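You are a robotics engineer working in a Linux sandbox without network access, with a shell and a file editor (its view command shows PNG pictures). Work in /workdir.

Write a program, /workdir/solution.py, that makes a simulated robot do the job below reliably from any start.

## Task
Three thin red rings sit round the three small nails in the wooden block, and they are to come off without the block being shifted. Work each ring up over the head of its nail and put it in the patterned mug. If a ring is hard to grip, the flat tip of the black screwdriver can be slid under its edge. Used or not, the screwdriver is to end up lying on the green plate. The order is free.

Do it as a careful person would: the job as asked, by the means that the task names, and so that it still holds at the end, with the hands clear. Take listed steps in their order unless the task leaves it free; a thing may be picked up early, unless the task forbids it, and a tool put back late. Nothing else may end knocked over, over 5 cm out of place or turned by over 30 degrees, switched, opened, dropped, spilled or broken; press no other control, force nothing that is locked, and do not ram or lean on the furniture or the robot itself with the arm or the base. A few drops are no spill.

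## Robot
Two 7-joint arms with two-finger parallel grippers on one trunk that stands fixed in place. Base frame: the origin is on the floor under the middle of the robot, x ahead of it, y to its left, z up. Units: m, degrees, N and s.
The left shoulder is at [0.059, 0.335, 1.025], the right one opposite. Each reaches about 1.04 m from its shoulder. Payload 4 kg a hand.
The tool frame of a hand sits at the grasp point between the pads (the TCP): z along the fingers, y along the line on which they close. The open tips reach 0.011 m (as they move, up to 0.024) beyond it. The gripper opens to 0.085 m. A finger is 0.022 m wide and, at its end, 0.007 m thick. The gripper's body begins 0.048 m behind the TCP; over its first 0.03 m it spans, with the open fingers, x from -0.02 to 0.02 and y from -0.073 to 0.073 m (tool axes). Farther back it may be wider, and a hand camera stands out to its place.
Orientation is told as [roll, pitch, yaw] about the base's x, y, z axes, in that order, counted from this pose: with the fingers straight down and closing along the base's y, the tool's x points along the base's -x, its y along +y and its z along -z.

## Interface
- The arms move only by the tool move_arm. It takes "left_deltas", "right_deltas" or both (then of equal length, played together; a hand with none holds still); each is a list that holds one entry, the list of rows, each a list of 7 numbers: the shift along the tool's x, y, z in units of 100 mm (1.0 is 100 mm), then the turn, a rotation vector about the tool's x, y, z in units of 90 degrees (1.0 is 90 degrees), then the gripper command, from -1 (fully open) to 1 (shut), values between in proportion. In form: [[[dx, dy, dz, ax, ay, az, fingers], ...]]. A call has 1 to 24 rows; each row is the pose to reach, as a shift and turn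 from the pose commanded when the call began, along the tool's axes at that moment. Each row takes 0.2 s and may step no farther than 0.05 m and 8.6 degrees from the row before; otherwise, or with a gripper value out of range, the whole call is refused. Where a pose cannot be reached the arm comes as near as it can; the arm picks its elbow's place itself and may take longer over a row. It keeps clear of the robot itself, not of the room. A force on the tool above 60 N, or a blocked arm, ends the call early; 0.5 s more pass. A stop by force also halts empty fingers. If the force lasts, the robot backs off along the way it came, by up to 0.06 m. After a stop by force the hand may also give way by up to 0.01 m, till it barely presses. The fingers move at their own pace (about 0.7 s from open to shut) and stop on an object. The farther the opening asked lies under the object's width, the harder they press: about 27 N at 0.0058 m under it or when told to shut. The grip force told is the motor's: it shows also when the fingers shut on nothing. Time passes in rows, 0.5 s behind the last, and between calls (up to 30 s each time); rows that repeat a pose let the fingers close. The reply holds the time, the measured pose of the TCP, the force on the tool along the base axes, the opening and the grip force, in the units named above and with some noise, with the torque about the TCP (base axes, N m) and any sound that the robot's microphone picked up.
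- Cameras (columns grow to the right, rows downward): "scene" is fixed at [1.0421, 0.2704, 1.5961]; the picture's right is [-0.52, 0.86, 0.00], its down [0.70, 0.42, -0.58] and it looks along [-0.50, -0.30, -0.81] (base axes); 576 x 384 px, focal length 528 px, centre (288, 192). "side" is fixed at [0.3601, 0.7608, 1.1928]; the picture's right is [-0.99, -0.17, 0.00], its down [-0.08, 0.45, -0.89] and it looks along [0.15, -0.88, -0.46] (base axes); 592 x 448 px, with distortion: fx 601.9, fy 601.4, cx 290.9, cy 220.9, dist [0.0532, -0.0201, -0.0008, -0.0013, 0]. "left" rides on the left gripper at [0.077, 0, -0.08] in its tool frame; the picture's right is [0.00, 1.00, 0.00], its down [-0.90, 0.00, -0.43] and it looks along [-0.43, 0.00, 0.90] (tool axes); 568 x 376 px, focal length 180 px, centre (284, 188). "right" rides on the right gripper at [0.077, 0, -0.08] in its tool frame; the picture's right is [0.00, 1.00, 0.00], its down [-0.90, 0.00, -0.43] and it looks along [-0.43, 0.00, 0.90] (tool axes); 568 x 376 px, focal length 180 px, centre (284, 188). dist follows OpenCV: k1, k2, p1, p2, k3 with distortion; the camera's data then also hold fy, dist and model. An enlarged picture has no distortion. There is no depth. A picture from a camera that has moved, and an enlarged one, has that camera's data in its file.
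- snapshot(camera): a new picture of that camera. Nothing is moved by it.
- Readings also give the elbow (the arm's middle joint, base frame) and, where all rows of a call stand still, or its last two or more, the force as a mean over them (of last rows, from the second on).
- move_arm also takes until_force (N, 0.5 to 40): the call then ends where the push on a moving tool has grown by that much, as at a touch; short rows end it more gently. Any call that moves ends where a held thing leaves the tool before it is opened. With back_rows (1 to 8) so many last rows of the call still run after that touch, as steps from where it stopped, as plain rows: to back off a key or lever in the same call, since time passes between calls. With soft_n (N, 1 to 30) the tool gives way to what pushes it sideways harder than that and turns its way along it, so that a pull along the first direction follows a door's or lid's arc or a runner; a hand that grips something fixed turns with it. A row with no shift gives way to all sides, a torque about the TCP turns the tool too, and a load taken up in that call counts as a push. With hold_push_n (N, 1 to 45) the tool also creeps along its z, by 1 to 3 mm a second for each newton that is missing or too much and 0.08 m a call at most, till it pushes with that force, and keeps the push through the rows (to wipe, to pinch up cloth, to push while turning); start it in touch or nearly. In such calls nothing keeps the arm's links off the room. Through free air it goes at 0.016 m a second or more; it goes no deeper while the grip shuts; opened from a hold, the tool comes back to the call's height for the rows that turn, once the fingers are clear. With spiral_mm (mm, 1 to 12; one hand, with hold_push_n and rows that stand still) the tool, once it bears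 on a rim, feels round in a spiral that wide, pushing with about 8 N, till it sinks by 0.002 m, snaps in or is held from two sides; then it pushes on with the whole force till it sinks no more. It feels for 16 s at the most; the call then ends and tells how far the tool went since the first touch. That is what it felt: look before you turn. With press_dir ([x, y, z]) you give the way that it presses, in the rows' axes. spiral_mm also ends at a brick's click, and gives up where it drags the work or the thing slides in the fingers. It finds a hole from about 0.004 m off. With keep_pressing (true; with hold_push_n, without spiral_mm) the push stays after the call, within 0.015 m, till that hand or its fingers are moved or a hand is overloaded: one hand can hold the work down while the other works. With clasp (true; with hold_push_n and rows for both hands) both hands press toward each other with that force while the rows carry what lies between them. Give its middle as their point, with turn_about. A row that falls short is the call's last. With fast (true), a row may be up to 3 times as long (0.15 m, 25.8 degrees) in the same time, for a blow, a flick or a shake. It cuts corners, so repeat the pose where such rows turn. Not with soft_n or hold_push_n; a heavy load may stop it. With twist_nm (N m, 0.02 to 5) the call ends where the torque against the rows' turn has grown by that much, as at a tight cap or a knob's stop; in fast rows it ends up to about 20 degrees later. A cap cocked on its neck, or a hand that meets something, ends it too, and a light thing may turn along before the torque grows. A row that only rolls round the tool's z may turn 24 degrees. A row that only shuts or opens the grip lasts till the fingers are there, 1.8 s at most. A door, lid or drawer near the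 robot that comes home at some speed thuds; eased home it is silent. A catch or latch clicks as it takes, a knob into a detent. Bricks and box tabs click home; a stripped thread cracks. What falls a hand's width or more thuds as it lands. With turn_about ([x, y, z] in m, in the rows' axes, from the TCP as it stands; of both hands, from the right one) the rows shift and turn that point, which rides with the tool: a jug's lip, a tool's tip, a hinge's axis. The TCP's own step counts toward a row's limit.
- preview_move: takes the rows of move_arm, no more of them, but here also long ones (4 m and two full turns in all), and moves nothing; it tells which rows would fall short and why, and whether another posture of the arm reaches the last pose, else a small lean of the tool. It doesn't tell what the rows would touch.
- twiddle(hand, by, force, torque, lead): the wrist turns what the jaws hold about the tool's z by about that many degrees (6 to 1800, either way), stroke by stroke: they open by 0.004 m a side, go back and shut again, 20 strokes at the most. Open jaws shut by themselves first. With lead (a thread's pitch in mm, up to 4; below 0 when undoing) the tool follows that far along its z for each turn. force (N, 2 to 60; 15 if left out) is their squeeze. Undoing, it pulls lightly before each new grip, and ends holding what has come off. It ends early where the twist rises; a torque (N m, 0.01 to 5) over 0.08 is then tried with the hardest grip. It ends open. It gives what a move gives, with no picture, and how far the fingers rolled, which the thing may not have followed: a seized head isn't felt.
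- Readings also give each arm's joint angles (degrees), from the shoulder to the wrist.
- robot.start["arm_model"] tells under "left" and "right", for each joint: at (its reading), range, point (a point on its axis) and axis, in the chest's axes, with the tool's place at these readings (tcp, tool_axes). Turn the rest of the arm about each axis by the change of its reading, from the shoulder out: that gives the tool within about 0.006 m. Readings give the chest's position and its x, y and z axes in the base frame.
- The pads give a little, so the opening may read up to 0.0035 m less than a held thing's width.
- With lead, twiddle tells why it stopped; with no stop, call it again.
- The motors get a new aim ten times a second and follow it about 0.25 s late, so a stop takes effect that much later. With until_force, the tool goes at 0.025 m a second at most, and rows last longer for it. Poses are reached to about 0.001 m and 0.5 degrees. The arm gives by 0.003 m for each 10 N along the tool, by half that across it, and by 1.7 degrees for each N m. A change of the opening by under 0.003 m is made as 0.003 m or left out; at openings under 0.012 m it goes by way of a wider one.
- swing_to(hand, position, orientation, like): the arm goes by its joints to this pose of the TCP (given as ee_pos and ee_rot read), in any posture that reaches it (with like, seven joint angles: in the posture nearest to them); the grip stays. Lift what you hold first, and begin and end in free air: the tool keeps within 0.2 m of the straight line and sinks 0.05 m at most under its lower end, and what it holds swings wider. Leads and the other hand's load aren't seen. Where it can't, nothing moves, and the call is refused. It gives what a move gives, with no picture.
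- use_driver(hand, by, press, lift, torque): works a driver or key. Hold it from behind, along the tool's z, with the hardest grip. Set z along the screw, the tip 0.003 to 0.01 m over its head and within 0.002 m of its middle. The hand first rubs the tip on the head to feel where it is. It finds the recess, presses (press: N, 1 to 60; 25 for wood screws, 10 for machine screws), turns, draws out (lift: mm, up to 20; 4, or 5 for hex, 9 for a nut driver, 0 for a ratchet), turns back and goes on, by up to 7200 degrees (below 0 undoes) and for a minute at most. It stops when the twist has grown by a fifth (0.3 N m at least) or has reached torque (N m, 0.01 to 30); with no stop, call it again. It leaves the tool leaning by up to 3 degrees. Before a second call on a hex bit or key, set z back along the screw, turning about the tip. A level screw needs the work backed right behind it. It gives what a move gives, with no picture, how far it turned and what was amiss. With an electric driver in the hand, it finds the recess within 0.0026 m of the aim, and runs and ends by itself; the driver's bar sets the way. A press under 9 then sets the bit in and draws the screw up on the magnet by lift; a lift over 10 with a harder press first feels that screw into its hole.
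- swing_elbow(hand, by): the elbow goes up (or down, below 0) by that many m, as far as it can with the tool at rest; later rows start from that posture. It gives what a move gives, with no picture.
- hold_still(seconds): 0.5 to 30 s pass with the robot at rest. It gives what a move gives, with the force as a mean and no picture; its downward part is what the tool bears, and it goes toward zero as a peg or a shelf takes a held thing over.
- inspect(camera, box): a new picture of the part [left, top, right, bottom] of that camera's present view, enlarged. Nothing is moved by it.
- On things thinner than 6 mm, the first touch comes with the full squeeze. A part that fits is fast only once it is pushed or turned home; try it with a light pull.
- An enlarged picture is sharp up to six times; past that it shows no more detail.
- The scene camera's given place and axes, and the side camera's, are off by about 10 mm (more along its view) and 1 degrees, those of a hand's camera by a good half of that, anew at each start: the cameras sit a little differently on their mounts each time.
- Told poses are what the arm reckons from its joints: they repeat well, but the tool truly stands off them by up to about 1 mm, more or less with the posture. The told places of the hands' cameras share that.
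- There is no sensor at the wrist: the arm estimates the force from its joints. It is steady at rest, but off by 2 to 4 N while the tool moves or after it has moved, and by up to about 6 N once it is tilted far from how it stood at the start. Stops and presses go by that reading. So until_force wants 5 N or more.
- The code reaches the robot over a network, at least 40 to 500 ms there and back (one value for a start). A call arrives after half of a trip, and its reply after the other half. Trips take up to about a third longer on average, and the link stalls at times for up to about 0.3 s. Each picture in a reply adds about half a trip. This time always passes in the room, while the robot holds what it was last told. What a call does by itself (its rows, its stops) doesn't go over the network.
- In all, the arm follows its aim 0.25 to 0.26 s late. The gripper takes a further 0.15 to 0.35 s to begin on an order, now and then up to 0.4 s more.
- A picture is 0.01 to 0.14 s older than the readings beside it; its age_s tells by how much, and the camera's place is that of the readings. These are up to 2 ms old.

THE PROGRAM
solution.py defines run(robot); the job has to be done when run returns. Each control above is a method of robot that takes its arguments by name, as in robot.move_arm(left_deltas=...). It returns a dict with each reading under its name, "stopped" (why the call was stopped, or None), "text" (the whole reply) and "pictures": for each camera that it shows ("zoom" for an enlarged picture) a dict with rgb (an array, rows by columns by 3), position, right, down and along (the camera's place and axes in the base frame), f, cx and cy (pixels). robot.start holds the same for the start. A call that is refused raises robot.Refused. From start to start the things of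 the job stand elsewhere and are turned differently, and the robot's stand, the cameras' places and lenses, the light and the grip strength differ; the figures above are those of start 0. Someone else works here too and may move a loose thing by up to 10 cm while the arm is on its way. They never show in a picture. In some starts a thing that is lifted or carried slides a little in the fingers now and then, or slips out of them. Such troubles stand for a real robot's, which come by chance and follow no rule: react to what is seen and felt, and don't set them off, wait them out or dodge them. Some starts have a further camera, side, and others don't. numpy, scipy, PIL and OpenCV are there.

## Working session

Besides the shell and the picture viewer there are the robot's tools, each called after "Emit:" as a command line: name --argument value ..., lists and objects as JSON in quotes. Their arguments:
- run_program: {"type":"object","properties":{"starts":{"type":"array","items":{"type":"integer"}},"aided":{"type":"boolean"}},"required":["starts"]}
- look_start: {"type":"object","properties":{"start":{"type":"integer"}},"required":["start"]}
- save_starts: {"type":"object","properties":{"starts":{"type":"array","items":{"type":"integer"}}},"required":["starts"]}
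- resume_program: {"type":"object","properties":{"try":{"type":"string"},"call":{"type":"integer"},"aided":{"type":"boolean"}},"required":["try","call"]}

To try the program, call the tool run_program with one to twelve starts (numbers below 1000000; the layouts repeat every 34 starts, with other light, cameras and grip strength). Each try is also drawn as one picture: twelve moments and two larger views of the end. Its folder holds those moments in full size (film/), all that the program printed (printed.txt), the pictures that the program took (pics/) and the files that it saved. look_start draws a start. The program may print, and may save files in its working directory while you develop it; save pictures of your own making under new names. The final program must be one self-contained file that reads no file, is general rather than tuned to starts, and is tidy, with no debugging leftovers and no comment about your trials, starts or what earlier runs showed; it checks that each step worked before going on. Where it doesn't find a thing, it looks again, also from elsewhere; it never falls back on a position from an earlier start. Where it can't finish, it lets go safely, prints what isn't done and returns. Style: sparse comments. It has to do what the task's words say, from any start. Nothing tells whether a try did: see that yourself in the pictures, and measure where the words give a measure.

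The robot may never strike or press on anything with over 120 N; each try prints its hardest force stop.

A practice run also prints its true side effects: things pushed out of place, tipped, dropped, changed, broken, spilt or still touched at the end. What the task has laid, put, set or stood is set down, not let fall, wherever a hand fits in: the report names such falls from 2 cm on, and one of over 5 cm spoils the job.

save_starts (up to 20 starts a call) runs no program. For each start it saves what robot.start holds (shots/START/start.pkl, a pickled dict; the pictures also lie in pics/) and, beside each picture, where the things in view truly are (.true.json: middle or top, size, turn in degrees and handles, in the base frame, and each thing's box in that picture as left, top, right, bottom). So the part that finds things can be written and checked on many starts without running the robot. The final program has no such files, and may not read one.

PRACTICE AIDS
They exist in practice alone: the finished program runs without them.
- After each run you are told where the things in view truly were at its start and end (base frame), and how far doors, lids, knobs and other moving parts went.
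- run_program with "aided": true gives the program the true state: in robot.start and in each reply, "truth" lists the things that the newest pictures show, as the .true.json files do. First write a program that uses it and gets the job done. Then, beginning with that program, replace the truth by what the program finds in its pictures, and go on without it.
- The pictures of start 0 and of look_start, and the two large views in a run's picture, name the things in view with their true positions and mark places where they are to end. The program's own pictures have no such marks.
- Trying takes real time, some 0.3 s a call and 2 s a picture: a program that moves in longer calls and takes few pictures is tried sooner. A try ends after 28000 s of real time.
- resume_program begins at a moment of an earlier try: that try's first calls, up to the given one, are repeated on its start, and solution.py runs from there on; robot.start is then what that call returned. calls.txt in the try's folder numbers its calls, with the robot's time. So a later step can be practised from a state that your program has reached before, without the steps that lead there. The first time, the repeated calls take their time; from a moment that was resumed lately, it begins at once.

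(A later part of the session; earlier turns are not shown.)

View /workdir/v/chk.png

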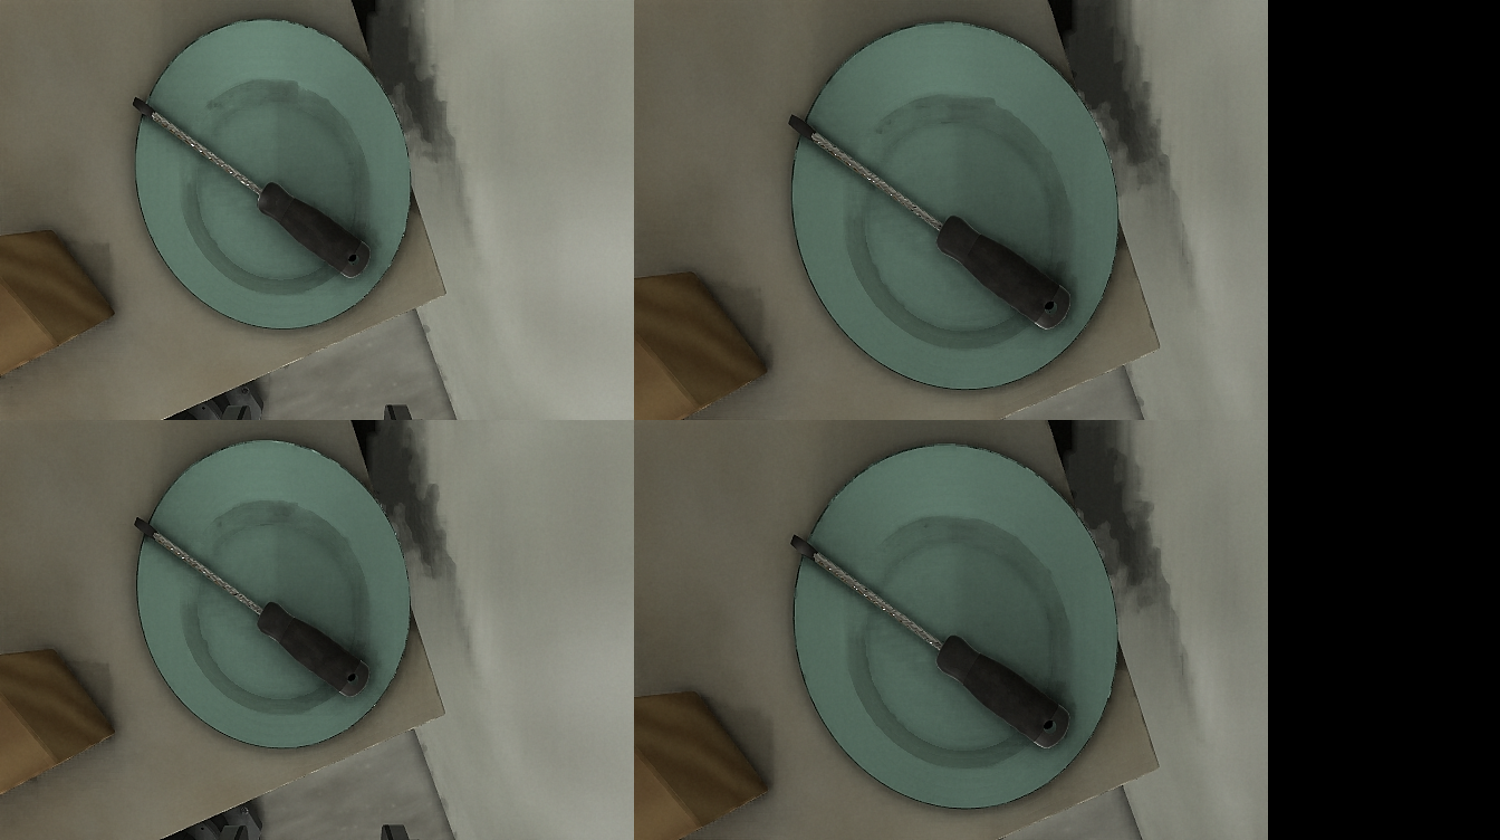

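Emit:
run_program --starts '[2075,2076,2077,2078,2079,2080,2081,2082,2083,2084,2085]'

```text
start 2075: the program ran to its end; ended at 295 s after 190 calls; force stops 0; side effects: none; picture: runs/043_start2075/film.png
truly, at the start (base frame, m): hose washer middle [0.516, 0.064, 0.749], turned -135.0 degrees; mug middle [0.736, 0.08, 0.698], turned 12.0 degrees; hose washer middle [0.573, 0.007, 0.749], turned -135.0 degrees; hose washer middle [0.629, -0.049, 0.749], turned -90.0 degrees; flat screwdriver middle [0.419, -0.028, 0.673], turned -27.0 degrees; plate middle [0.806, -0.229, 0.669], turned 143.0 degrees; first nail middle [0.516, 0.064, 0.761], slid to 0.0 (shut 0.0, open 0.022); second nail middle [0.573, 0.007, 0.761], slid to 0.0 (shut 0.0, open 0.022); third nail middle [0.629, -0.049, 0.761], slid to 0.0 (shut 0.0, open 0.022); blocking with nails middle [0.573, 0.007, 0.702], turned -135.0 degrees; kettle lid middle [0.834, 0.345, 0.873], turned to -0.0 degrees (shut 0.0, open 82.0); kettle switch middle [0.724, 0.339, 0.696], turned to 0.0 degrees (shut 0.0, open 14.0); kettle middle [0.822, 0.32, 0.772], turned -115.0 degrees; plywood board middle [0.799, 0.092, 0.649], turned -135.0 degrees
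truly, at the end (base frame, m): hose washer middle [0.723, 0.077, 0.673], turned -123.0 degrees; mug middle [0.736, 0.08, 0.698], turned 12.0 degrees; hose washer middle [0.721, 0.077, 0.669], turned -122.0 degrees; hose washer middle [0.722, 0.078, 0.666], turned -99.0 degrees; flat screwdriver middle [0.826, -0.234, 0.682], turned -4.0 degrees; plate middle [0.805, -0.229, 0.669], turned 142.0 degrees; first nail middle [0.516, 0.064, 0.761], slid to 0.0 (shut 0.0, open 0.022)
truly, parts that move: first nail slides from 0 (shut) to 22 (open) mm: 0 at the start, 0 to 0 on the way, 0 at the end; second nail slides from 0 (shut) to 22 (open) mm: 0 at the start, 0 to 0 on the way, 0 at the end; third nail slides from 0 (shut) to 22 (open) mm: 0 at the start, 0 to 0 on the way, 0 at the end; kettle lid turns from 0 (shut) to 82 (open) degrees: -0 at the start, -0 to -0 on the way, -0 at the end; kettle switch turns from 0 (shut) to 14 (open) degrees: 0 at the start, 0 to 0 on the way, 0 at the end; microwave time dial turns from 0 (shut) to 330 (open) degrees: -0 at the start, -0 to -0 on the way, -0 at the end; microwave start button slides from 0 (shut) to 2 (open) mm: -0 at the start, -0 to -0 on the way, -0 at the end; microwave stop button slides from 0 (shut) to 2 (open) mm: -0 at the start, -0 to -0 on the way, -0 at the end
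Setback: the handle is not between the fingers.

start 2076: the program ran to its end; ended at 301 s after 195 calls; force stops 0; side effects: none; picture: runs/043_start2076/film.png
truly, at the start (base frame, m): hose washer middle [0.516, 0.134, 0.749], turned -135.0 degrees; mug middle [0.68, 0.139, 0.698], turned 129.0 degrees; hose washer middle [0.573, 0.078, 0.749], turned -135.0 degrees; hose washer middle [0.629, 0.021, 0.749], turned -90.0 degrees; flat screwdriver middle [0.457, 0.014, 0.673], turned -29.0 degrees; plate middle [0.805, -0.151, 0.669], turned -129.0 degrees; first nail middle [0.516, 0.134, 0.761], slid to 0.0 (shut 0.0, open 0.022); second nail middle [0.573, 0.078, 0.761], slid to 0.0 (shut 0.0, open 0.022); third nail middle [0.629, 0.021, 0.761], slid to 0.0 (shut 0.0, open 0.022); blocking with nails middle [0.573, 0.078, 0.702], turned -135.0 degrees; kettle lid middle [0.834, 0.416, 0.873], turned to -0.0 degrees (shut 0.0, open 82.0); kettle switch middle [0.724, 0.41, 0.696], turned to 0.0 degrees (shut 0.0, open 14.0)
truly, at the end (base frame, m): hose washer middle [0.706, 0.111, 0.676], turned -132.0 degrees; mug middle [0.68, 0.139, 0.698], turned 129.0 degrees; hose washer middle [0.673, 0.126, 0.666], turned -36.0 degrees; hose washer middle [0.696, 0.123, 0.676], turned -40.0 degrees; flat screwdriver middle [0.821, -0.149, 0.687], turned 14.0 degrees; plate middle [0.806, -0.15, 0.669], turned -130.0 degrees; first nail middle [0.516, 0.135, 0.761], slid to 0.0 (shut 0.0, open 0.022); second nail middle [0.573, 0.078, 0.761], slid to 0.0 (shut 0.0, open 0.022)
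truly, parts that move: first nail slides from 0 (shut) to 22 (open) mm: 0 at the start, 0 to 0 on the way, 0 at the end; second nail slides from 0 (shut) to 22 (open) mm: 0 at the start, 0 to 0 on the way, 0 at the end; third nail slides from 0 (shut) to 22 (open) mm: 0 at the start, 0 to 0 on the way, 0 at the end; kettle lid turns from 0 (shut) to 82 (open) degrees: -0 at the start, -0 to -0 on the way, -0 at the end; kettle switch turns from 0 (shut) to 14 (open) degrees: 0 at the start, 0 to 0 on the way, 0 at the end; microwave time dial turns from 0 (shut) to 330 (open) degrees: -0 at the start, -0 to -0 on the way, -0 at the end; microwave start button slides from 0 (shut) to 2 (open) mm: -0 at the start, -0 to -0 on the way, -0 at the end
Setback: the handle is not between the fingers.

start 2077: the program ran to its end; ended at 220 s after 171 calls; force stops 0; side effects: none; picture: runs/043_start2077/film.png
truly, at the start (base frame, m): hose washer middle [0.481, 0.099, 0.749], turned -135.0 degrees; mug middle [0.741, 0.104, 0.698], turned 116.0 degrees; hose washer middle [0.537, 0.043, 0.749], turned -135.0 degrees; hose washer middle [0.594, -0.014, 0.749], turned -90.0 degrees; flat screwdriver middle [0.491, -0.058, 0.673], turned -46.0 degrees; plate middle [0.751, -0.188, 0.669], turned -134.0 degrees; first nail middle [0.481, 0.099, 0.761], slid to 0.0 (shut 0.0, open 0.022); third nail middle [0.594, -0.014, 0.761], slid to 0.0 (shut 0.0, open 0.022); second nail middle [0.537, 0.043, 0.761], slid to 0.0 (shut 0.0, open 0.022); blocking with nails middle [0.537, 0.043, 0.702], turned -135.0 degrees; kettle lid middle [0.799, 0.381, 0.873], turned to -0.0 degrees (shut 0.0, open 82.0); kettle switch middle [0.689, 0.375, 0.696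], turned to 0.0 degrees (shut 0.0, open 14.0); kettle middle [0.786, 0.356, 0.772], turned -115.0 degrees; plywood board middle [0.764, 0.127, 0.649], turned -135.0 degrees
truly, at the end (base frame, m): hose washer middle [0.748, 0.09, 0.673], turned -134.0 degrees; mug middle [0.741, 0.104, 0.698], turned 116.0 degrees; hose washer middle [0.75, 0.089, 0.669], turned -131.0 degrees; hose washer middle [0.75, 0.092, 0.666], turned -98.0 degrees; flat screwdriver middle [0.763, -0.177, 0.687], turned 60.0 degrees; plate middle [0.751, -0.187, 0.669], turned -134.0 degrees; first nail middle [0.481, 0.099, 0.761], slid to -0.0 (shut 0.0, open 0.022); second nail middle [0.537, 0.043, 0.761], slid to -0.0 (shut 0.0, open 0.022); kettle lid middle [0.798, 0.381, 0.873], turned to -0.0 degrees (shut 0.0, open 82.0)
truly, parts that move: first nail slides from 0 (shut) to 22 (open) mm: 0 at the start, 0 to 0 on the way, -0 at the end; third nail slides from 0 (shut) to 22 (open) mm: 0 at the start, 0 to 0 on the way, 0 at the end; second nail slides from 0 (shut) to 22 (open) mm: 0 at the start, 0 to 0 on the way, -0 at the end; kettle lid turns from 0 (shut) to 82 (open) degrees: -0 at the start, -0 to -0 on the way, -0 at the end; kettle switch turns from 0 (shut) to 14 (open) degrees: 0 at the start, 0 to 0 on the way, 0 at the end; microwave time dial turns from 0 (shut) to 330 (open) degrees: -0 at the start, -0 to -0 on the way, -0 at the end

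start 2078: the program ran to its end; ended at 269 s after 166 calls; force stops 0; side effects: none; picture: runs/043_start2078/film.png
truly, at the start (base frame, m): hose washer middle [0.36, -0.27, 0.749], turned 180.0 degrees; mug middle [0.715, -0.492, 0.698], turned -20.0 degrees; hose washer middle [0.36, -0.35, 0.749], turned -180.0 degrees; hose washer middle [0.36, -0.43, 0.749], turned -135.0 degrees; flat screwdriver middle [0.241, -0.368, 0.673], turned -102.0 degrees; plate middle [0.367, -0.672, 0.669], turned -84.0 degrees; kettle plug middle [0.56, -0.801, 1.16], turned 180.0 degrees; kettle cord middle [0.639, -0.689, 0.787]; third nail middle [0.36, -0.43, 0.761], slid to 0.0 (shut 0.0, open 0.022); second nail middle [0.36, -0.35, 0.761], slid to 0.0 (shut 0.0, open 0.022); first nail middle [0.36, -0.27, 0.761], slid to 0.0 (shut 0.0, open 0.022); kettle lid middle [0.784, -0.296, 0.873], turned to -0.0 degrees (shut 0.0, open 82.0); plywood board middle [0.58, -0.45, 0.649], turned 180.0 degrees; blocking with nails middle [0.36, -0.35, 0.702], turned -180.0 degrees
truly, at the end (base frame, m): hose washer middle [0.699, -0.485, 0.673], turned 158.0 degrees; mug middle [0.714, -0.492, 0.698], turned -19.0 degrees; hose washer middle [0.7, -0.488, 0.669], turned 166.0 degrees; hose washer middle [0.699, -0.486, 0.666], turned -9.0 degrees; flat screwdriver middle [0.353, -0.666, 0.687], turned 149.0 degrees; plate middle [0.366, -0.672, 0.669], turned -84.0 degrees; second nail middle [0.36, -0.35, 0.761], slid to 0.0 (shut 0.0, open 0.022); first nail middle [0.36, -0.27, 0.761], slid to -0.0 (shut 0.0, open 0.022); third nail middle [0.36, -0.43, 0.761], slid to 0.0 (shut 0.0, open 0.022); blocking with nails middle [0.36, -0.35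, 0.702], turned -180.0 degrees; soda cup middle [0.58, 0.525, 0.815], turned 180.0 degrees; takeout box middle [0.62, 0.31, 0.76], turned -90.0 degrees; kettle lid middle [0.784, -0.296, 0.873], turned to -0.0 degrees (shut 0.0, open 82.0)
truly, parts that move: third nail slides from 0 (shut) to 22 (open) mm: 0 at the start, 0 to 0 on the way, 0 at the end; second nail slides from 0 (shut) to 22 (open) mm: 0 at the start, 0 to 0 on the way, 0 at the end; first nail slides from 0 (shut) to 22 (open) mm: 0 at the start, 0 to 0 on the way, -0 at the end; kettle lid turns from 0 (shut) to 82 (open) degrees: -0 at the start, -0 to -0 on the way, -0 at the end; kettle switch turns from 0 (shut) to 14 (open) degrees: 0 at the start, 0 to 0 on the way, 0 at the end

start 2079: the program ran to its end; ended at 238 s after 166 calls; force stops 0; side effects: none; picture: runs/043_start2079/film.png
truly, at the start (base frame, m): hose washer middle [0.481, 0.099, 0.749], turned -135.0 degrees; mug middle [0.607, 0.186, 0.698], turned 42.0 degrees; hose washer middle [0.537, 0.043, 0.749], turned -135.0 degrees; hose washer middle [0.594, -0.014, 0.749], turned -90.0 degrees; flat screwdriver middle [0.506, -0.137, 0.673], turned 134.0 degrees; plate middle [0.764, -0.141, 0.669], turned -135.0 degrees; first nail middle [0.481, 0.099, 0.761], slid to 0.0 (shut 0.0, open 0.022); second nail middle [0.537, 0.043, 0.761], slid to 0.0 (shut 0.0, open 0.022); third nail middle [0.594, -0.014, 0.761], slid to 0.0 (shut 0.0, open 0.022); kettle lid middle [0.799, 0.381, 0.873], turned to -0.0 degrees (shut 0.0, open 82.0); blocking with nails middle [0.537, 0.043, 0.702], turned -135.0 degrees; kettle switch middle [0.689, 0.375, 0.696], turned to 0.0 degrees (shut 0.0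, open 14.0); kettle middle [0.786, 0.356, 0.772], turned -115.0 degrees
truly, at the end (base frame, m): hose washer middle [0.597, 0.176, 0.666], turned -122.0 degrees; mug middle [0.608, 0.187, 0.698], turned 42.0 degrees; hose washer middle [0.595, 0.176, 0.669], turned -123.0 degrees; hose washer middle [0.596, 0.177, 0.673], turned -78.0 degrees; flat screwdriver middle [0.766, -0.145, 0.688], turned -45.0 degrees; plate middle [0.765, -0.141, 0.669], turned -136.0 degrees; first nail middle [0.481, 0.099, 0.761], slid to 0.0 (shut 0.0, open 0.022); second nail middle [0.537, 0.043, 0.761], slid to 0.0 (shut 0.0, open 0.022); kettle lid middle [0.798, 0.381, 0.873], turned to -0.0 degrees (shut 0.0, open 82.0)
truly, parts that move: first nail slides from 0 (shut) to 22 (open) mm: 0 at the start, 0 to 0 on the way, 0 at the end; second nail slides from 0 (shut) to 22 (open) mm: 0 at the start, 0 to 0 on the way, 0 at the end; third nail slides from 0 (shut) to 22 (open) mm: 0 at the start, 0 to 0 on the way, 0 at the end; kettle lid turns from 0 (shut) to 82 (open) degrees: -0 at the start, -0 to -0 on the way, -0 at the end; kettle switch turns from 0 (shut) to 14 (open) degrees: 0 at the start, 0 to 0 on the way, 0 at the end; microwave time dial turns from 0 (shut) to 330 (open) degrees: -0 at the start, -0 to -0 on the way, -0 at the end

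start 2080: the program ran to its end; ended at 236 s after 202 calls; force stops 0; side effects: none; picture: runs/043_start2080/film.png
truly, at the start (base frame, m): hose washer middle [0.516, 0.134, 0.749], turned -135.0 degrees; mug middle [0.538, 0.323, 0.698], turned 5.0 degrees; hose washer middle [0.573, 0.078, 0.749], turned -135.0 degrees; hose washer middle [0.629, 0.021, 0.749], turned -90.0 degrees; flat screwdriver middle [0.465, 0.018, 0.673], turned -60.0 degrees; plate middle [0.783, -0.182, 0.669], turned -40.0 degrees; first nail middle [0.516, 0.134, 0.761], slid to 0.0 (shut 0.0, open 0.022); second nail middle [0.573, 0.078, 0.761], slid to 0.0 (shut 0.0, open 0.022); kettle lid middle [0.834, 0.416, 0.873], turned to -0.0 degrees (shut 0.0, open 82.0); kettle switch middle [0.724, 0.41, 0.696], turned to 0.0 degrees (shut 0.0, open 14.0); blocking with nails middle [0.573, 0.078, 0.702], turned -135.0 degrees; third nail middle [0.629, 0.021, 0.761], slid to 0.0 (shut 0.0, open 0.022); kettle middle [0.822, 0.391, 0.772], turned -115.0 degrees; plywood board middle [0.799, 0.163, 0.649], turned -135.0 degrees; kettle base middle [0.835, 0.419, 0.669], turned -115.0 degrees
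truly, at the end (base frame, m): hose washer middle [0.522, 0.324, 0.666], turned -178.0 degrees; mug middle [0.537, 0.323, 0.698], turned 5.0 degrees; hose washer middle [0.522, 0.321, 0.669], turned -108.0 degrees; hose washer middle [0.52, 0.323, 0.673], turned -67.0 degrees; flat screwdriver middle [0.788, -0.186, 0.688], turned -13.0 degrees; plate middle [0.782, -0.182, 0.669], turned -40.0 degrees; first nail middle [0.516, 0.134, 0.761], slid to 0.0 (shut 0.0, open 0.022); second nail middle [0.572, 0.078, 0.761], slid to -0.0 (shut 0.0, open 0.022)
truly, parts that move: first nail slides from 0 (shut) to 22 (open) mm: 0 at the start, 0 to 0 on the way, 0 at the end; second nail slides from 0 (shut) to 22 (open) mm: 0 at the start, 0 to 0 on the way, -0 at the end; kettle lid turns from 0 (shut) to 82 (open) degrees: -0 at the start, -0 to -0 on the way, -0 at the end; kettle switch turns from 0 (shut) to 14 (open) degrees: 0 at the start, 0 to 0 on the way, 0 at the end; third nail slides from 0 (shut) to 22 (open) mm: 0 at the start, 0 to 0 on the way, -0 at the end; microwave time dial turns from 0 (shut) to 330 (open) degrees: -0 at the start, -0 to -0 on the way, -0 at the end; microwave start button slides from 0 (shut) to 2 (open) mm: -0 at the start, -0 to -0 on the way, -0 at the end

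start 2081: the program ran to its end; ended at 314 s after 211 calls; force stops 0; side effects: none; picture: runs/043_start2081/film.png
truly, at the start (base frame, m): hose washer middle [0.481, 0.099, 0.749], turned -135.0 degrees; mug middle [0.603, 0.203, 0.698], turned 93.0 degrees; hose washer middle [0.537, 0.043, 0.749], turned -135.0 degrees; hose washer middle [0.594, -0.014, 0.749], turned -90.0 degrees; flat screwdriver middle [0.462, -0.055, 0.673], turned 120.0 degrees; plate middle [0.735, -0.22, 0.669], turned -51.0 degrees; kettle lid middle [0.799, 0.381, 0.873], turned to -0.0 degrees (shut 0.0, open 82.0); kettle switch middle [0.689, 0.375, 0.696], turned to 0.0 degrees (shut 0.0, open 14.0); first nail middle [0.481, 0.099, 0.761], slid to 0.0 (shut 0.0, open 0.022); third nail middle [0.594, -0.014, 0.761], slid to 0.0 (shut 0.0, open 0.022); kettle middle [0.786, 0.356, 0.772], turned -115.0 degrees; second nail middle [0.537, 0.043, 0.761], slid to 0.0 (shut 0.0, open 0.022); blocking with nails middle [0.537, 0.043, 0.702], turned -135.0 degrees; kettle base middle [0.799, 0.384, 0.669], turned -115.0 degrees; plywood board middle [0.764, 0.127, 0.649], turned -135.0 degrees
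truly, at the end (base frame, m): hose washer middle [0.605, 0.191, 0.666], turned -175.0 degrees; mug middle [0.604, 0.204, 0.698], turned 93.0 degrees; hose washer middle [0.605, 0.19, 0.669], turned -126.0 degrees; hose washer middle [0.596, 0.199, 0.671], turned -83.0 degrees; flat screwdriver middle [0.74, -0.207, 0.687], turned 73.0 degrees; plate middle [0.735, -0.219, 0.669], turned -51.0 degrees; first nail middle [0.48, 0.099, 0.761], slid to -0.0 (shut 0.0, open 0.022); second nail middle [0.537, 0.043, 0.761], slid to -0.0 (shut 0.0, open 0.022); kettle lid middle [0.799, 0.381, 0.873], turned to -0.0 degrees (shut 0.0, open 82.0)
truly, parts that move: kettle lid turns from 0 (shut) to 82 (open) degrees: -0 at the start, -0 to -0 on the way, -0 at the end; kettle switch turns from 0 (shut) to 14 (open) degrees: 0 at the start, 0 to 0 on the way, 0 at the end; first nail slides from 0 (shut) to 22 (open) mm: 0 at the start, 0 to 0 on the way, -0 at the end; third nail slides from 0 (shut) to 22 (open) mm: 0 at the start, 0 to 0 on the way, 0 at the end; second nail slides from 0 (shut) to 22 (open) mm: 0 at the start, 0 to 0 on the way, -0 at the end; microwave time dial turns from 0 (shut) to 330 (open) degrees: -0 at the start, -0 to -0 on the way, -0 at the end; microwave start button slides from 0 (shut) to 2 (open) mm: -0 at the start, -0 to -0 on the way, -0 at the end; microwave stop button slides from 0 (shut) to 2 (open) mm: -0 at the start, -0 to -0 on the way, -0 at the end
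Setback: the left arm stopped: stopped in row 8 (left hand): the held thing left the tool; the commanded pose is now the measured one.
Setback: the ring is not where it was.

start 2082: the program ran to its end; ended at 199 s after 165 calls; force stops 0; side effects: none; picture: runs/043_start2082/film.png
truly, at the start (base frame, m): hose washer middle [0.445, 0.134, 0.749], turned -135.0 degrees; mug middle [0.517, 0.217, 0.698], turned -29.0 degrees; hose washer middle [0.502, 0.078, 0.749], turned -135.0 degrees; hose washer middle [0.559, 0.021, 0.749], turned -90.0 degrees; flat screwdriver middle [0.474, -0.05, 0.673], turned -45.0 degrees; plate middle [0.769, -0.137, 0.669], turned 132.0 degrees; kettle lid middle [0.763, 0.416, 0.873], turned to -0.0 degrees (shut 0.0, open 82.0); third nail middle [0.559, 0.021, 0.761], slid to 0.0 (shut 0.0, open 0.022); first nail middle [0.445, 0.134, 0.761], slid to 0.0 (shut 0.0, open 0.022); second nail middle [0.502, 0.078, 0.761], slid to 0.0 (shut 0.0, open 0.022); kettle switch middle [0.653, 0.41, 0.696], turned to 0.0 degrees (shut 0.0, open 14.0); kettle middle [0.751, 0.391, 0.772], turned -115.0 degrees; blocking with nails middle [0.502, 0.078, 0.702], turned -135.0 degrees; kettle base middle [0.764, 0.419, 0.669], turned -115.0 degrees; plywood board middle [0.728, 0.163, 0.649], turned -135.0 degrees
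truly, at the end (base frame, m): hose washer middle [0.504, 0.224, 0.666], turned -146.0 degrees; mug middle [0.516, 0.217, 0.698], turned -29.0 degrees; hose washer middle [0.503, 0.224, 0.669], turned -120.0 degrees; hose washer middle [0.503, 0.224, 0.673], turned -72.0 degrees; flat screwdriver middle [0.776, -0.139, 0.688], turned 0.0 degrees; plate middle [0.77, -0.137, 0.669], turned 132.0 degrees; first nail middle [0.445, 0.134, 0.761], slid to 0.0 (shut 0.0, open 0.022); second nail middle [0.502, 0.078, 0.761], slid to -0.0 (shut 0.0, open 0.022); kettle lid middle [0.763, 0.416, 0.873], turned to -0.0 degrees (shut 0.0, open 82.0); blocking with nails middle [0.502, 0.078, 0.702], turned -135.0 degrees; kettle switch middle [0.653, 0.41, 0.696], turned to 0.0 degrees (shut 0.0, open 14.0)
truly, parts that move: kettle lid turns from 0 (shut) to 82 (open) degrees: -0 at the start, -0 to -0 on the way, -0 at the end; third nail slides from 0 (shut) to 22 (open) mm: 0 at the start, 0 to 0 on the way, -0 at the end; first nail slides from 0 (shut) to 22 (open) mm: 0 at the start, 0 to 0 on the way, 0 at the end; second nail slides from 0 (shut) to 22 (open) mm: 0 at the start, 0 to 0 on the way, -0 at the end; kettle switch turns from 0 (shut) to 14 (open) degrees: 0 at the start, 0 to 0 on the way, 0 at the end; microwave time dial turns from 0 (shut) to 330 (open) degrees: -0 at the start, -0 to -0 on the way, -0 at the end

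start 2083: the program ran to its end; ended at 227 s after 163 calls; force stops 0; side effects: none; picture: runs/043_start2083/film.png
truly, at the start (base frame, m): hose washer middle [0.445, 0.134, 0.749], turned -135.0 degrees; mug middle [0.52, 0.228, 0.698], turned 15.0 degrees; hose washer middle [0.502, 0.078, 0.749], turned -135.0 degrees; hose washer middle [0.559, 0.021, 0.749], turned -90.0 degrees; flat screwdriver middle [0.354, 0.018, 0.673], turned 141.0 degrees; plate middle [0.736, -0.134, 0.669], turned -138.0 degrees; first nail middle [0.445, 0.134, 0.761], slid to 0.0 (shut 0.0, open 0.022); second nail middle [0.502, 0.078, 0.761], slid to 0.0 (shut 0.0, open 0.022); third nail middle [0.559, 0.021, 0.761], slid to 0.0 (shut 0.0, open 0.022); blocking with nails middle [0.502, 0.078, 0.702], turned -135.0 degrees; kettle lid middle [0.763, 0.416, 0.873], turned to -0.0 degrees (shut 0.0, open 82.0); kettle switch middle [0.653, 0.41, 0.696], turned to 0.0 degrees (shut 0.0, open 14.0); kettle middle [0.751, 0.391, 0.772], turned -115.0 degrees; plywood board middle [0.728, 0.163, 0.649], turned -135.0 degrees
truly, at the end (base frame, m): hose washer middle [0.518, 0.218, 0.676], turned 151.0 degrees; mug middle [0.519, 0.228, 0.698], turned 15.0 degrees; hose washer middle [0.508, 0.208, 0.666], turned 113.0 degrees; hose washer middle [0.502, 0.237, 0.666], turned 107.0 degrees; flat screwdriver middle [0.737, -0.12, 0.687], turned 89.0 degrees; plate middle [0.735, -0.133, 0.669], turned -138.0 degrees; first nail middle [0.445, 0.135, 0.761], slid to 0.0 (shut 0.0, open 0.022); second nail middle [0.502, 0.078, 0.761], slid to 0.0 (shut 0.0, open 0.022); kettle lid middle [0.763, 0.416, 0.873], turned to -0.0 degrees (shut 0.0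, open 82.0); blocking with nails middle [0.502, 0.078, 0.702], turned -135.0 degrees; kettle switch middle [0.653, 0.41, 0.696], turned to 0.0 degrees (shut 0.0, open 14.0)
truly, parts that move: first nail slides from 0 (shut) to 22 (open) mm: 0 at the start, 0 to 0 on the way, 0 at the end; second nail slides from 0 (shut) to 22 (open) mm: 0 at the start, 0 to 0 on the way, 0 at the end; third nail slides from 0 (shut) to 22 (open) mm: 0 at the start, 0 to 0 on the way, 0 at the end; kettle lid turns from 0 (shut) to 82 (open) degrees: -0 at the start, -0 to -0 on the way, -0 at the end; kettle switch turns from 0 (shut) to 14 (open) degrees: 0 at the start, 0 to 0 on the way, 0 at the end; microwave time dial turns from 0 (shut) to 330 (open) degrees: -0 at the start, -0 to -0 on the way, -0 at the end

start 2084: the program ran to its end; ended at 388 s after 290 calls; force stops 0; side effects: none; picture: runs/043_start2084/film.png
truly, at the start (base frame, m): hose washer middle [0.481, 0.099, 0.749], turned -135.0 degrees; mug middle [0.507, 0.262, 0.698], turned -177.0 degrees; hose washer middle [0.537, 0.043, 0.749], turned -135.0 degrees; hose washer middle [0.594, -0.014, 0.749], turned -90.0 degrees; flat screwdriver middle [0.484, -0.098, 0.673], turned 139.0 degrees; plate middle [0.718, -0.263, 0.669], turned 45.0 degrees; first nail middle [0.481, 0.099, 0.761], slid to 0.0 (shut 0.0, open 0.022); second nail middle [0.537, 0.043, 0.761], slid to 0.0 (shut 0.0, open 0.022); third nail middle [0.594, -0.014, 0.761], slid to 0.0 (shut 0.0, open 0.022); blocking with nails middle [0.537, 0.043, 0.702], turned -135.0 degrees; kettle lid middle [0.799, 0.381, 0.873], turned to -0.0 degrees (shut 0.0, open 82.0); kettle switch middle [0.689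, 0.375, 0.696], turned to 0.0 degrees (shut 0.0, open 14.0); kettle middle [0.786, 0.356, 0.772], turned -115.0 degrees
truly, at the end (base frame, m): hose washer middle [0.522, 0.263, 0.666], turned -143.0 degrees; mug middle [0.507, 0.262, 0.698], turned -177.0 degrees; hose washer middle [0.522, 0.263, 0.669], turned -108.0 degrees; hose washer middle [0.522, 0.265, 0.673], turned -69.0 degrees; flat screwdriver middle [0.493, -0.021, 0.673], turned 138.0 degrees; plate middle [0.718, -0.263, 0.669], turned 45.0 degrees; first nail middle [0.481, 0.099, 0.761], slid to -0.0 (shut 0.0, open 0.022); second nail middle [0.537, 0.043, 0.761], slid to -0.0 (shut 0.0, open 0.022); kettle lid middle [0.798, 0.381, 0.873], turned to -0.0 degrees (shut 0.0, open 82.0)
truly, parts that move: first nail slides from 0 (shut) to 22 (open) mm: 0 at the start, 0 to 0 on the way, -0 at the end; second nail slides from 0 (shut) to 22 (open) mm: 0 at the start, 0 to 0 on the way, -0 at the end; third nail slides from 0 (shut) to 22 (open) mm: 0 at the start, 0 to 0 on the way, -0 at the end; kettle lid turns from 0 (shut) to 82 (open) degrees: -0 at the start, -0 to -0 on the way, -0 at the end; kettle switch turns from 0 (shut) to 14 (open) degrees: 0 at the start, 0 to 0 on the way, 0 at the end; microwave time dial turns from 0 (shut) to 330 (open) degrees: -0 at the start, -0 to -0 on the way, -0 at the end
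Setback: the handle is not between the fingers.
Setback: the right arm has no clear way.
Setback: the right arm has no clear way.
Setback: the right arm has no clear way.
Setback: the left arm has no clear way.
Setback: the right arm has no clear way.
Setback: the right arm has no clear way.
Setback: the right arm has no clear way.
Setback: the right arm has no clear way.
Setback: the right arm has no clear way.
Setback: the right arm has no clear way.
Setback: the right arm has no clear way.
Setback: the right arm has no clear way.
Setback: the right arm has no clear way.
Setback: the right arm has no clear way.
Not done: the screwdriver is not known to lie on the plate.

start 2085: the program ran to its end; ended at 231 s after 167 calls; force stops 0; side effects: none; picture: runs/043_start2085/film.png
truly, at the start (base frame, m): hose washer middle [0.516, 0.134, 0.749], turned -135.0 degrees; mug middle [0.634, 0.208, 0.698], turned 138.0 degrees; hose washer middle [0.573, 0.078, 0.749], turned -135.0 degrees; hose washer middle [0.629, 0.021, 0.749], turned -90.0 degrees; flat screwdriver middle [0.546, -0.09, 0.673], turned -34.0 degrees; plate middle [0.83, -0.162, 0.669], turned 135.0 degrees; first nail middle [0.516, 0.134, 0.761], slid to 0.0 (shut 0.0, open 0.022); third nail middle [0.629, 0.021, 0.761], slid to 0.0 (shut 0.0, open 0.022); second nail middle [0.573, 0.078, 0.761], slid to 0.0 (shut 0.0, open 0.022); blocking with nails middle [0.573, 0.078, 0.702], turned -135.0 degrees; kettle lid middle [0.834, 0.416, 0.873], turned to -0.0 degrees (shut 0.0, open 82.0)
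truly, at the end (base frame, m): hose washer middle [0.645, 0.198, 0.669], turned -143.0 degrees; mug middle [0.635, 0.209, 0.698], turned 137.0 degrees; hose washer middle [0.645, 0.198, 0.666], turned -121.0 degrees; hose washer middle [0.647, 0.199, 0.673], turned -71.0 degrees; flat screwdriver middle [0.837, -0.148, 0.687], turned 74.0 degrees; plate middle [0.832, -0.163, 0.669], turned 136.0 degrees; first nail middle [0.516, 0.134, 0.761], slid to -0.0 (shut 0.0, open 0.022); second nail middle [0.573, 0.078, 0.761], slid to -0.0 (shut 0.0, open 0.022)
truly, parts that move: first nail slides from 0 (shut) to 22 (open) mm: 0 at the start, 0 to 0 on the way, -0 at the end; third nail slides from 0 (shut) to 22 (open) mm: 0 at the start, 0 to 0 on the way, 0 at the end; second nail slides from 0 (shut) to 22 (open) mm: 0 at the start, 0 to 0 on the way, -0 at the end; kettle lid turns from 0 (shut) to 82 (open) degrees: -0 at the start, -0 to -0 on the way, -0 at the end; kettle switch turns from 0 (shut) to 14 (open) degrees: 0 at the start, 0 to 0 on the way, 0 at the end; microwave time dial turns from 0 (shut) to 330 (open) degrees: -0 at the start, -0 to -0 on the way, -0 at the end
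```

```bash
cd /workdir; cmp solution.py exp/final_v2.py && echo same; ls runs | tail -5; ls runs/043_start2084; cat runs/043_start2084/printed.txt; wc -l src/*
```

```text
same
043_start2081
043_start2082
043_start2083
043_start2084
043_start2085
calls.txt
film
film.png
pics
printed.txt
solution.py
Setback: the handle is not between the fingers.
Setback: the right arm has no clear way.
Setback: the right arm has no clear way.
Setback: the right arm has no clear way.
Setback: the left arm has no clear way.
Setback: the right arm has no clear way.
Setback: the right arm has no clear way.
Setback: the right arm has no clear way.
Setback: the right arm has no clear way.
Setback: the right arm has no clear way.
Setback: the right arm has no clear way.
Setback: the right arm has no clear way.
Setback: the right arm has no clear way.
Setback: the right arm has no clear way.
Setback: the right arm has no clear way.
Not done: the screwdriver is not known to lie on the plate.
  151 src/a_head.py
  355 src/b_vision.py
  149 src/c_arm.py
  204 src/d_bench.py
  396 src/e_job.py
   96 src/z_dev.py
 1351 total
```

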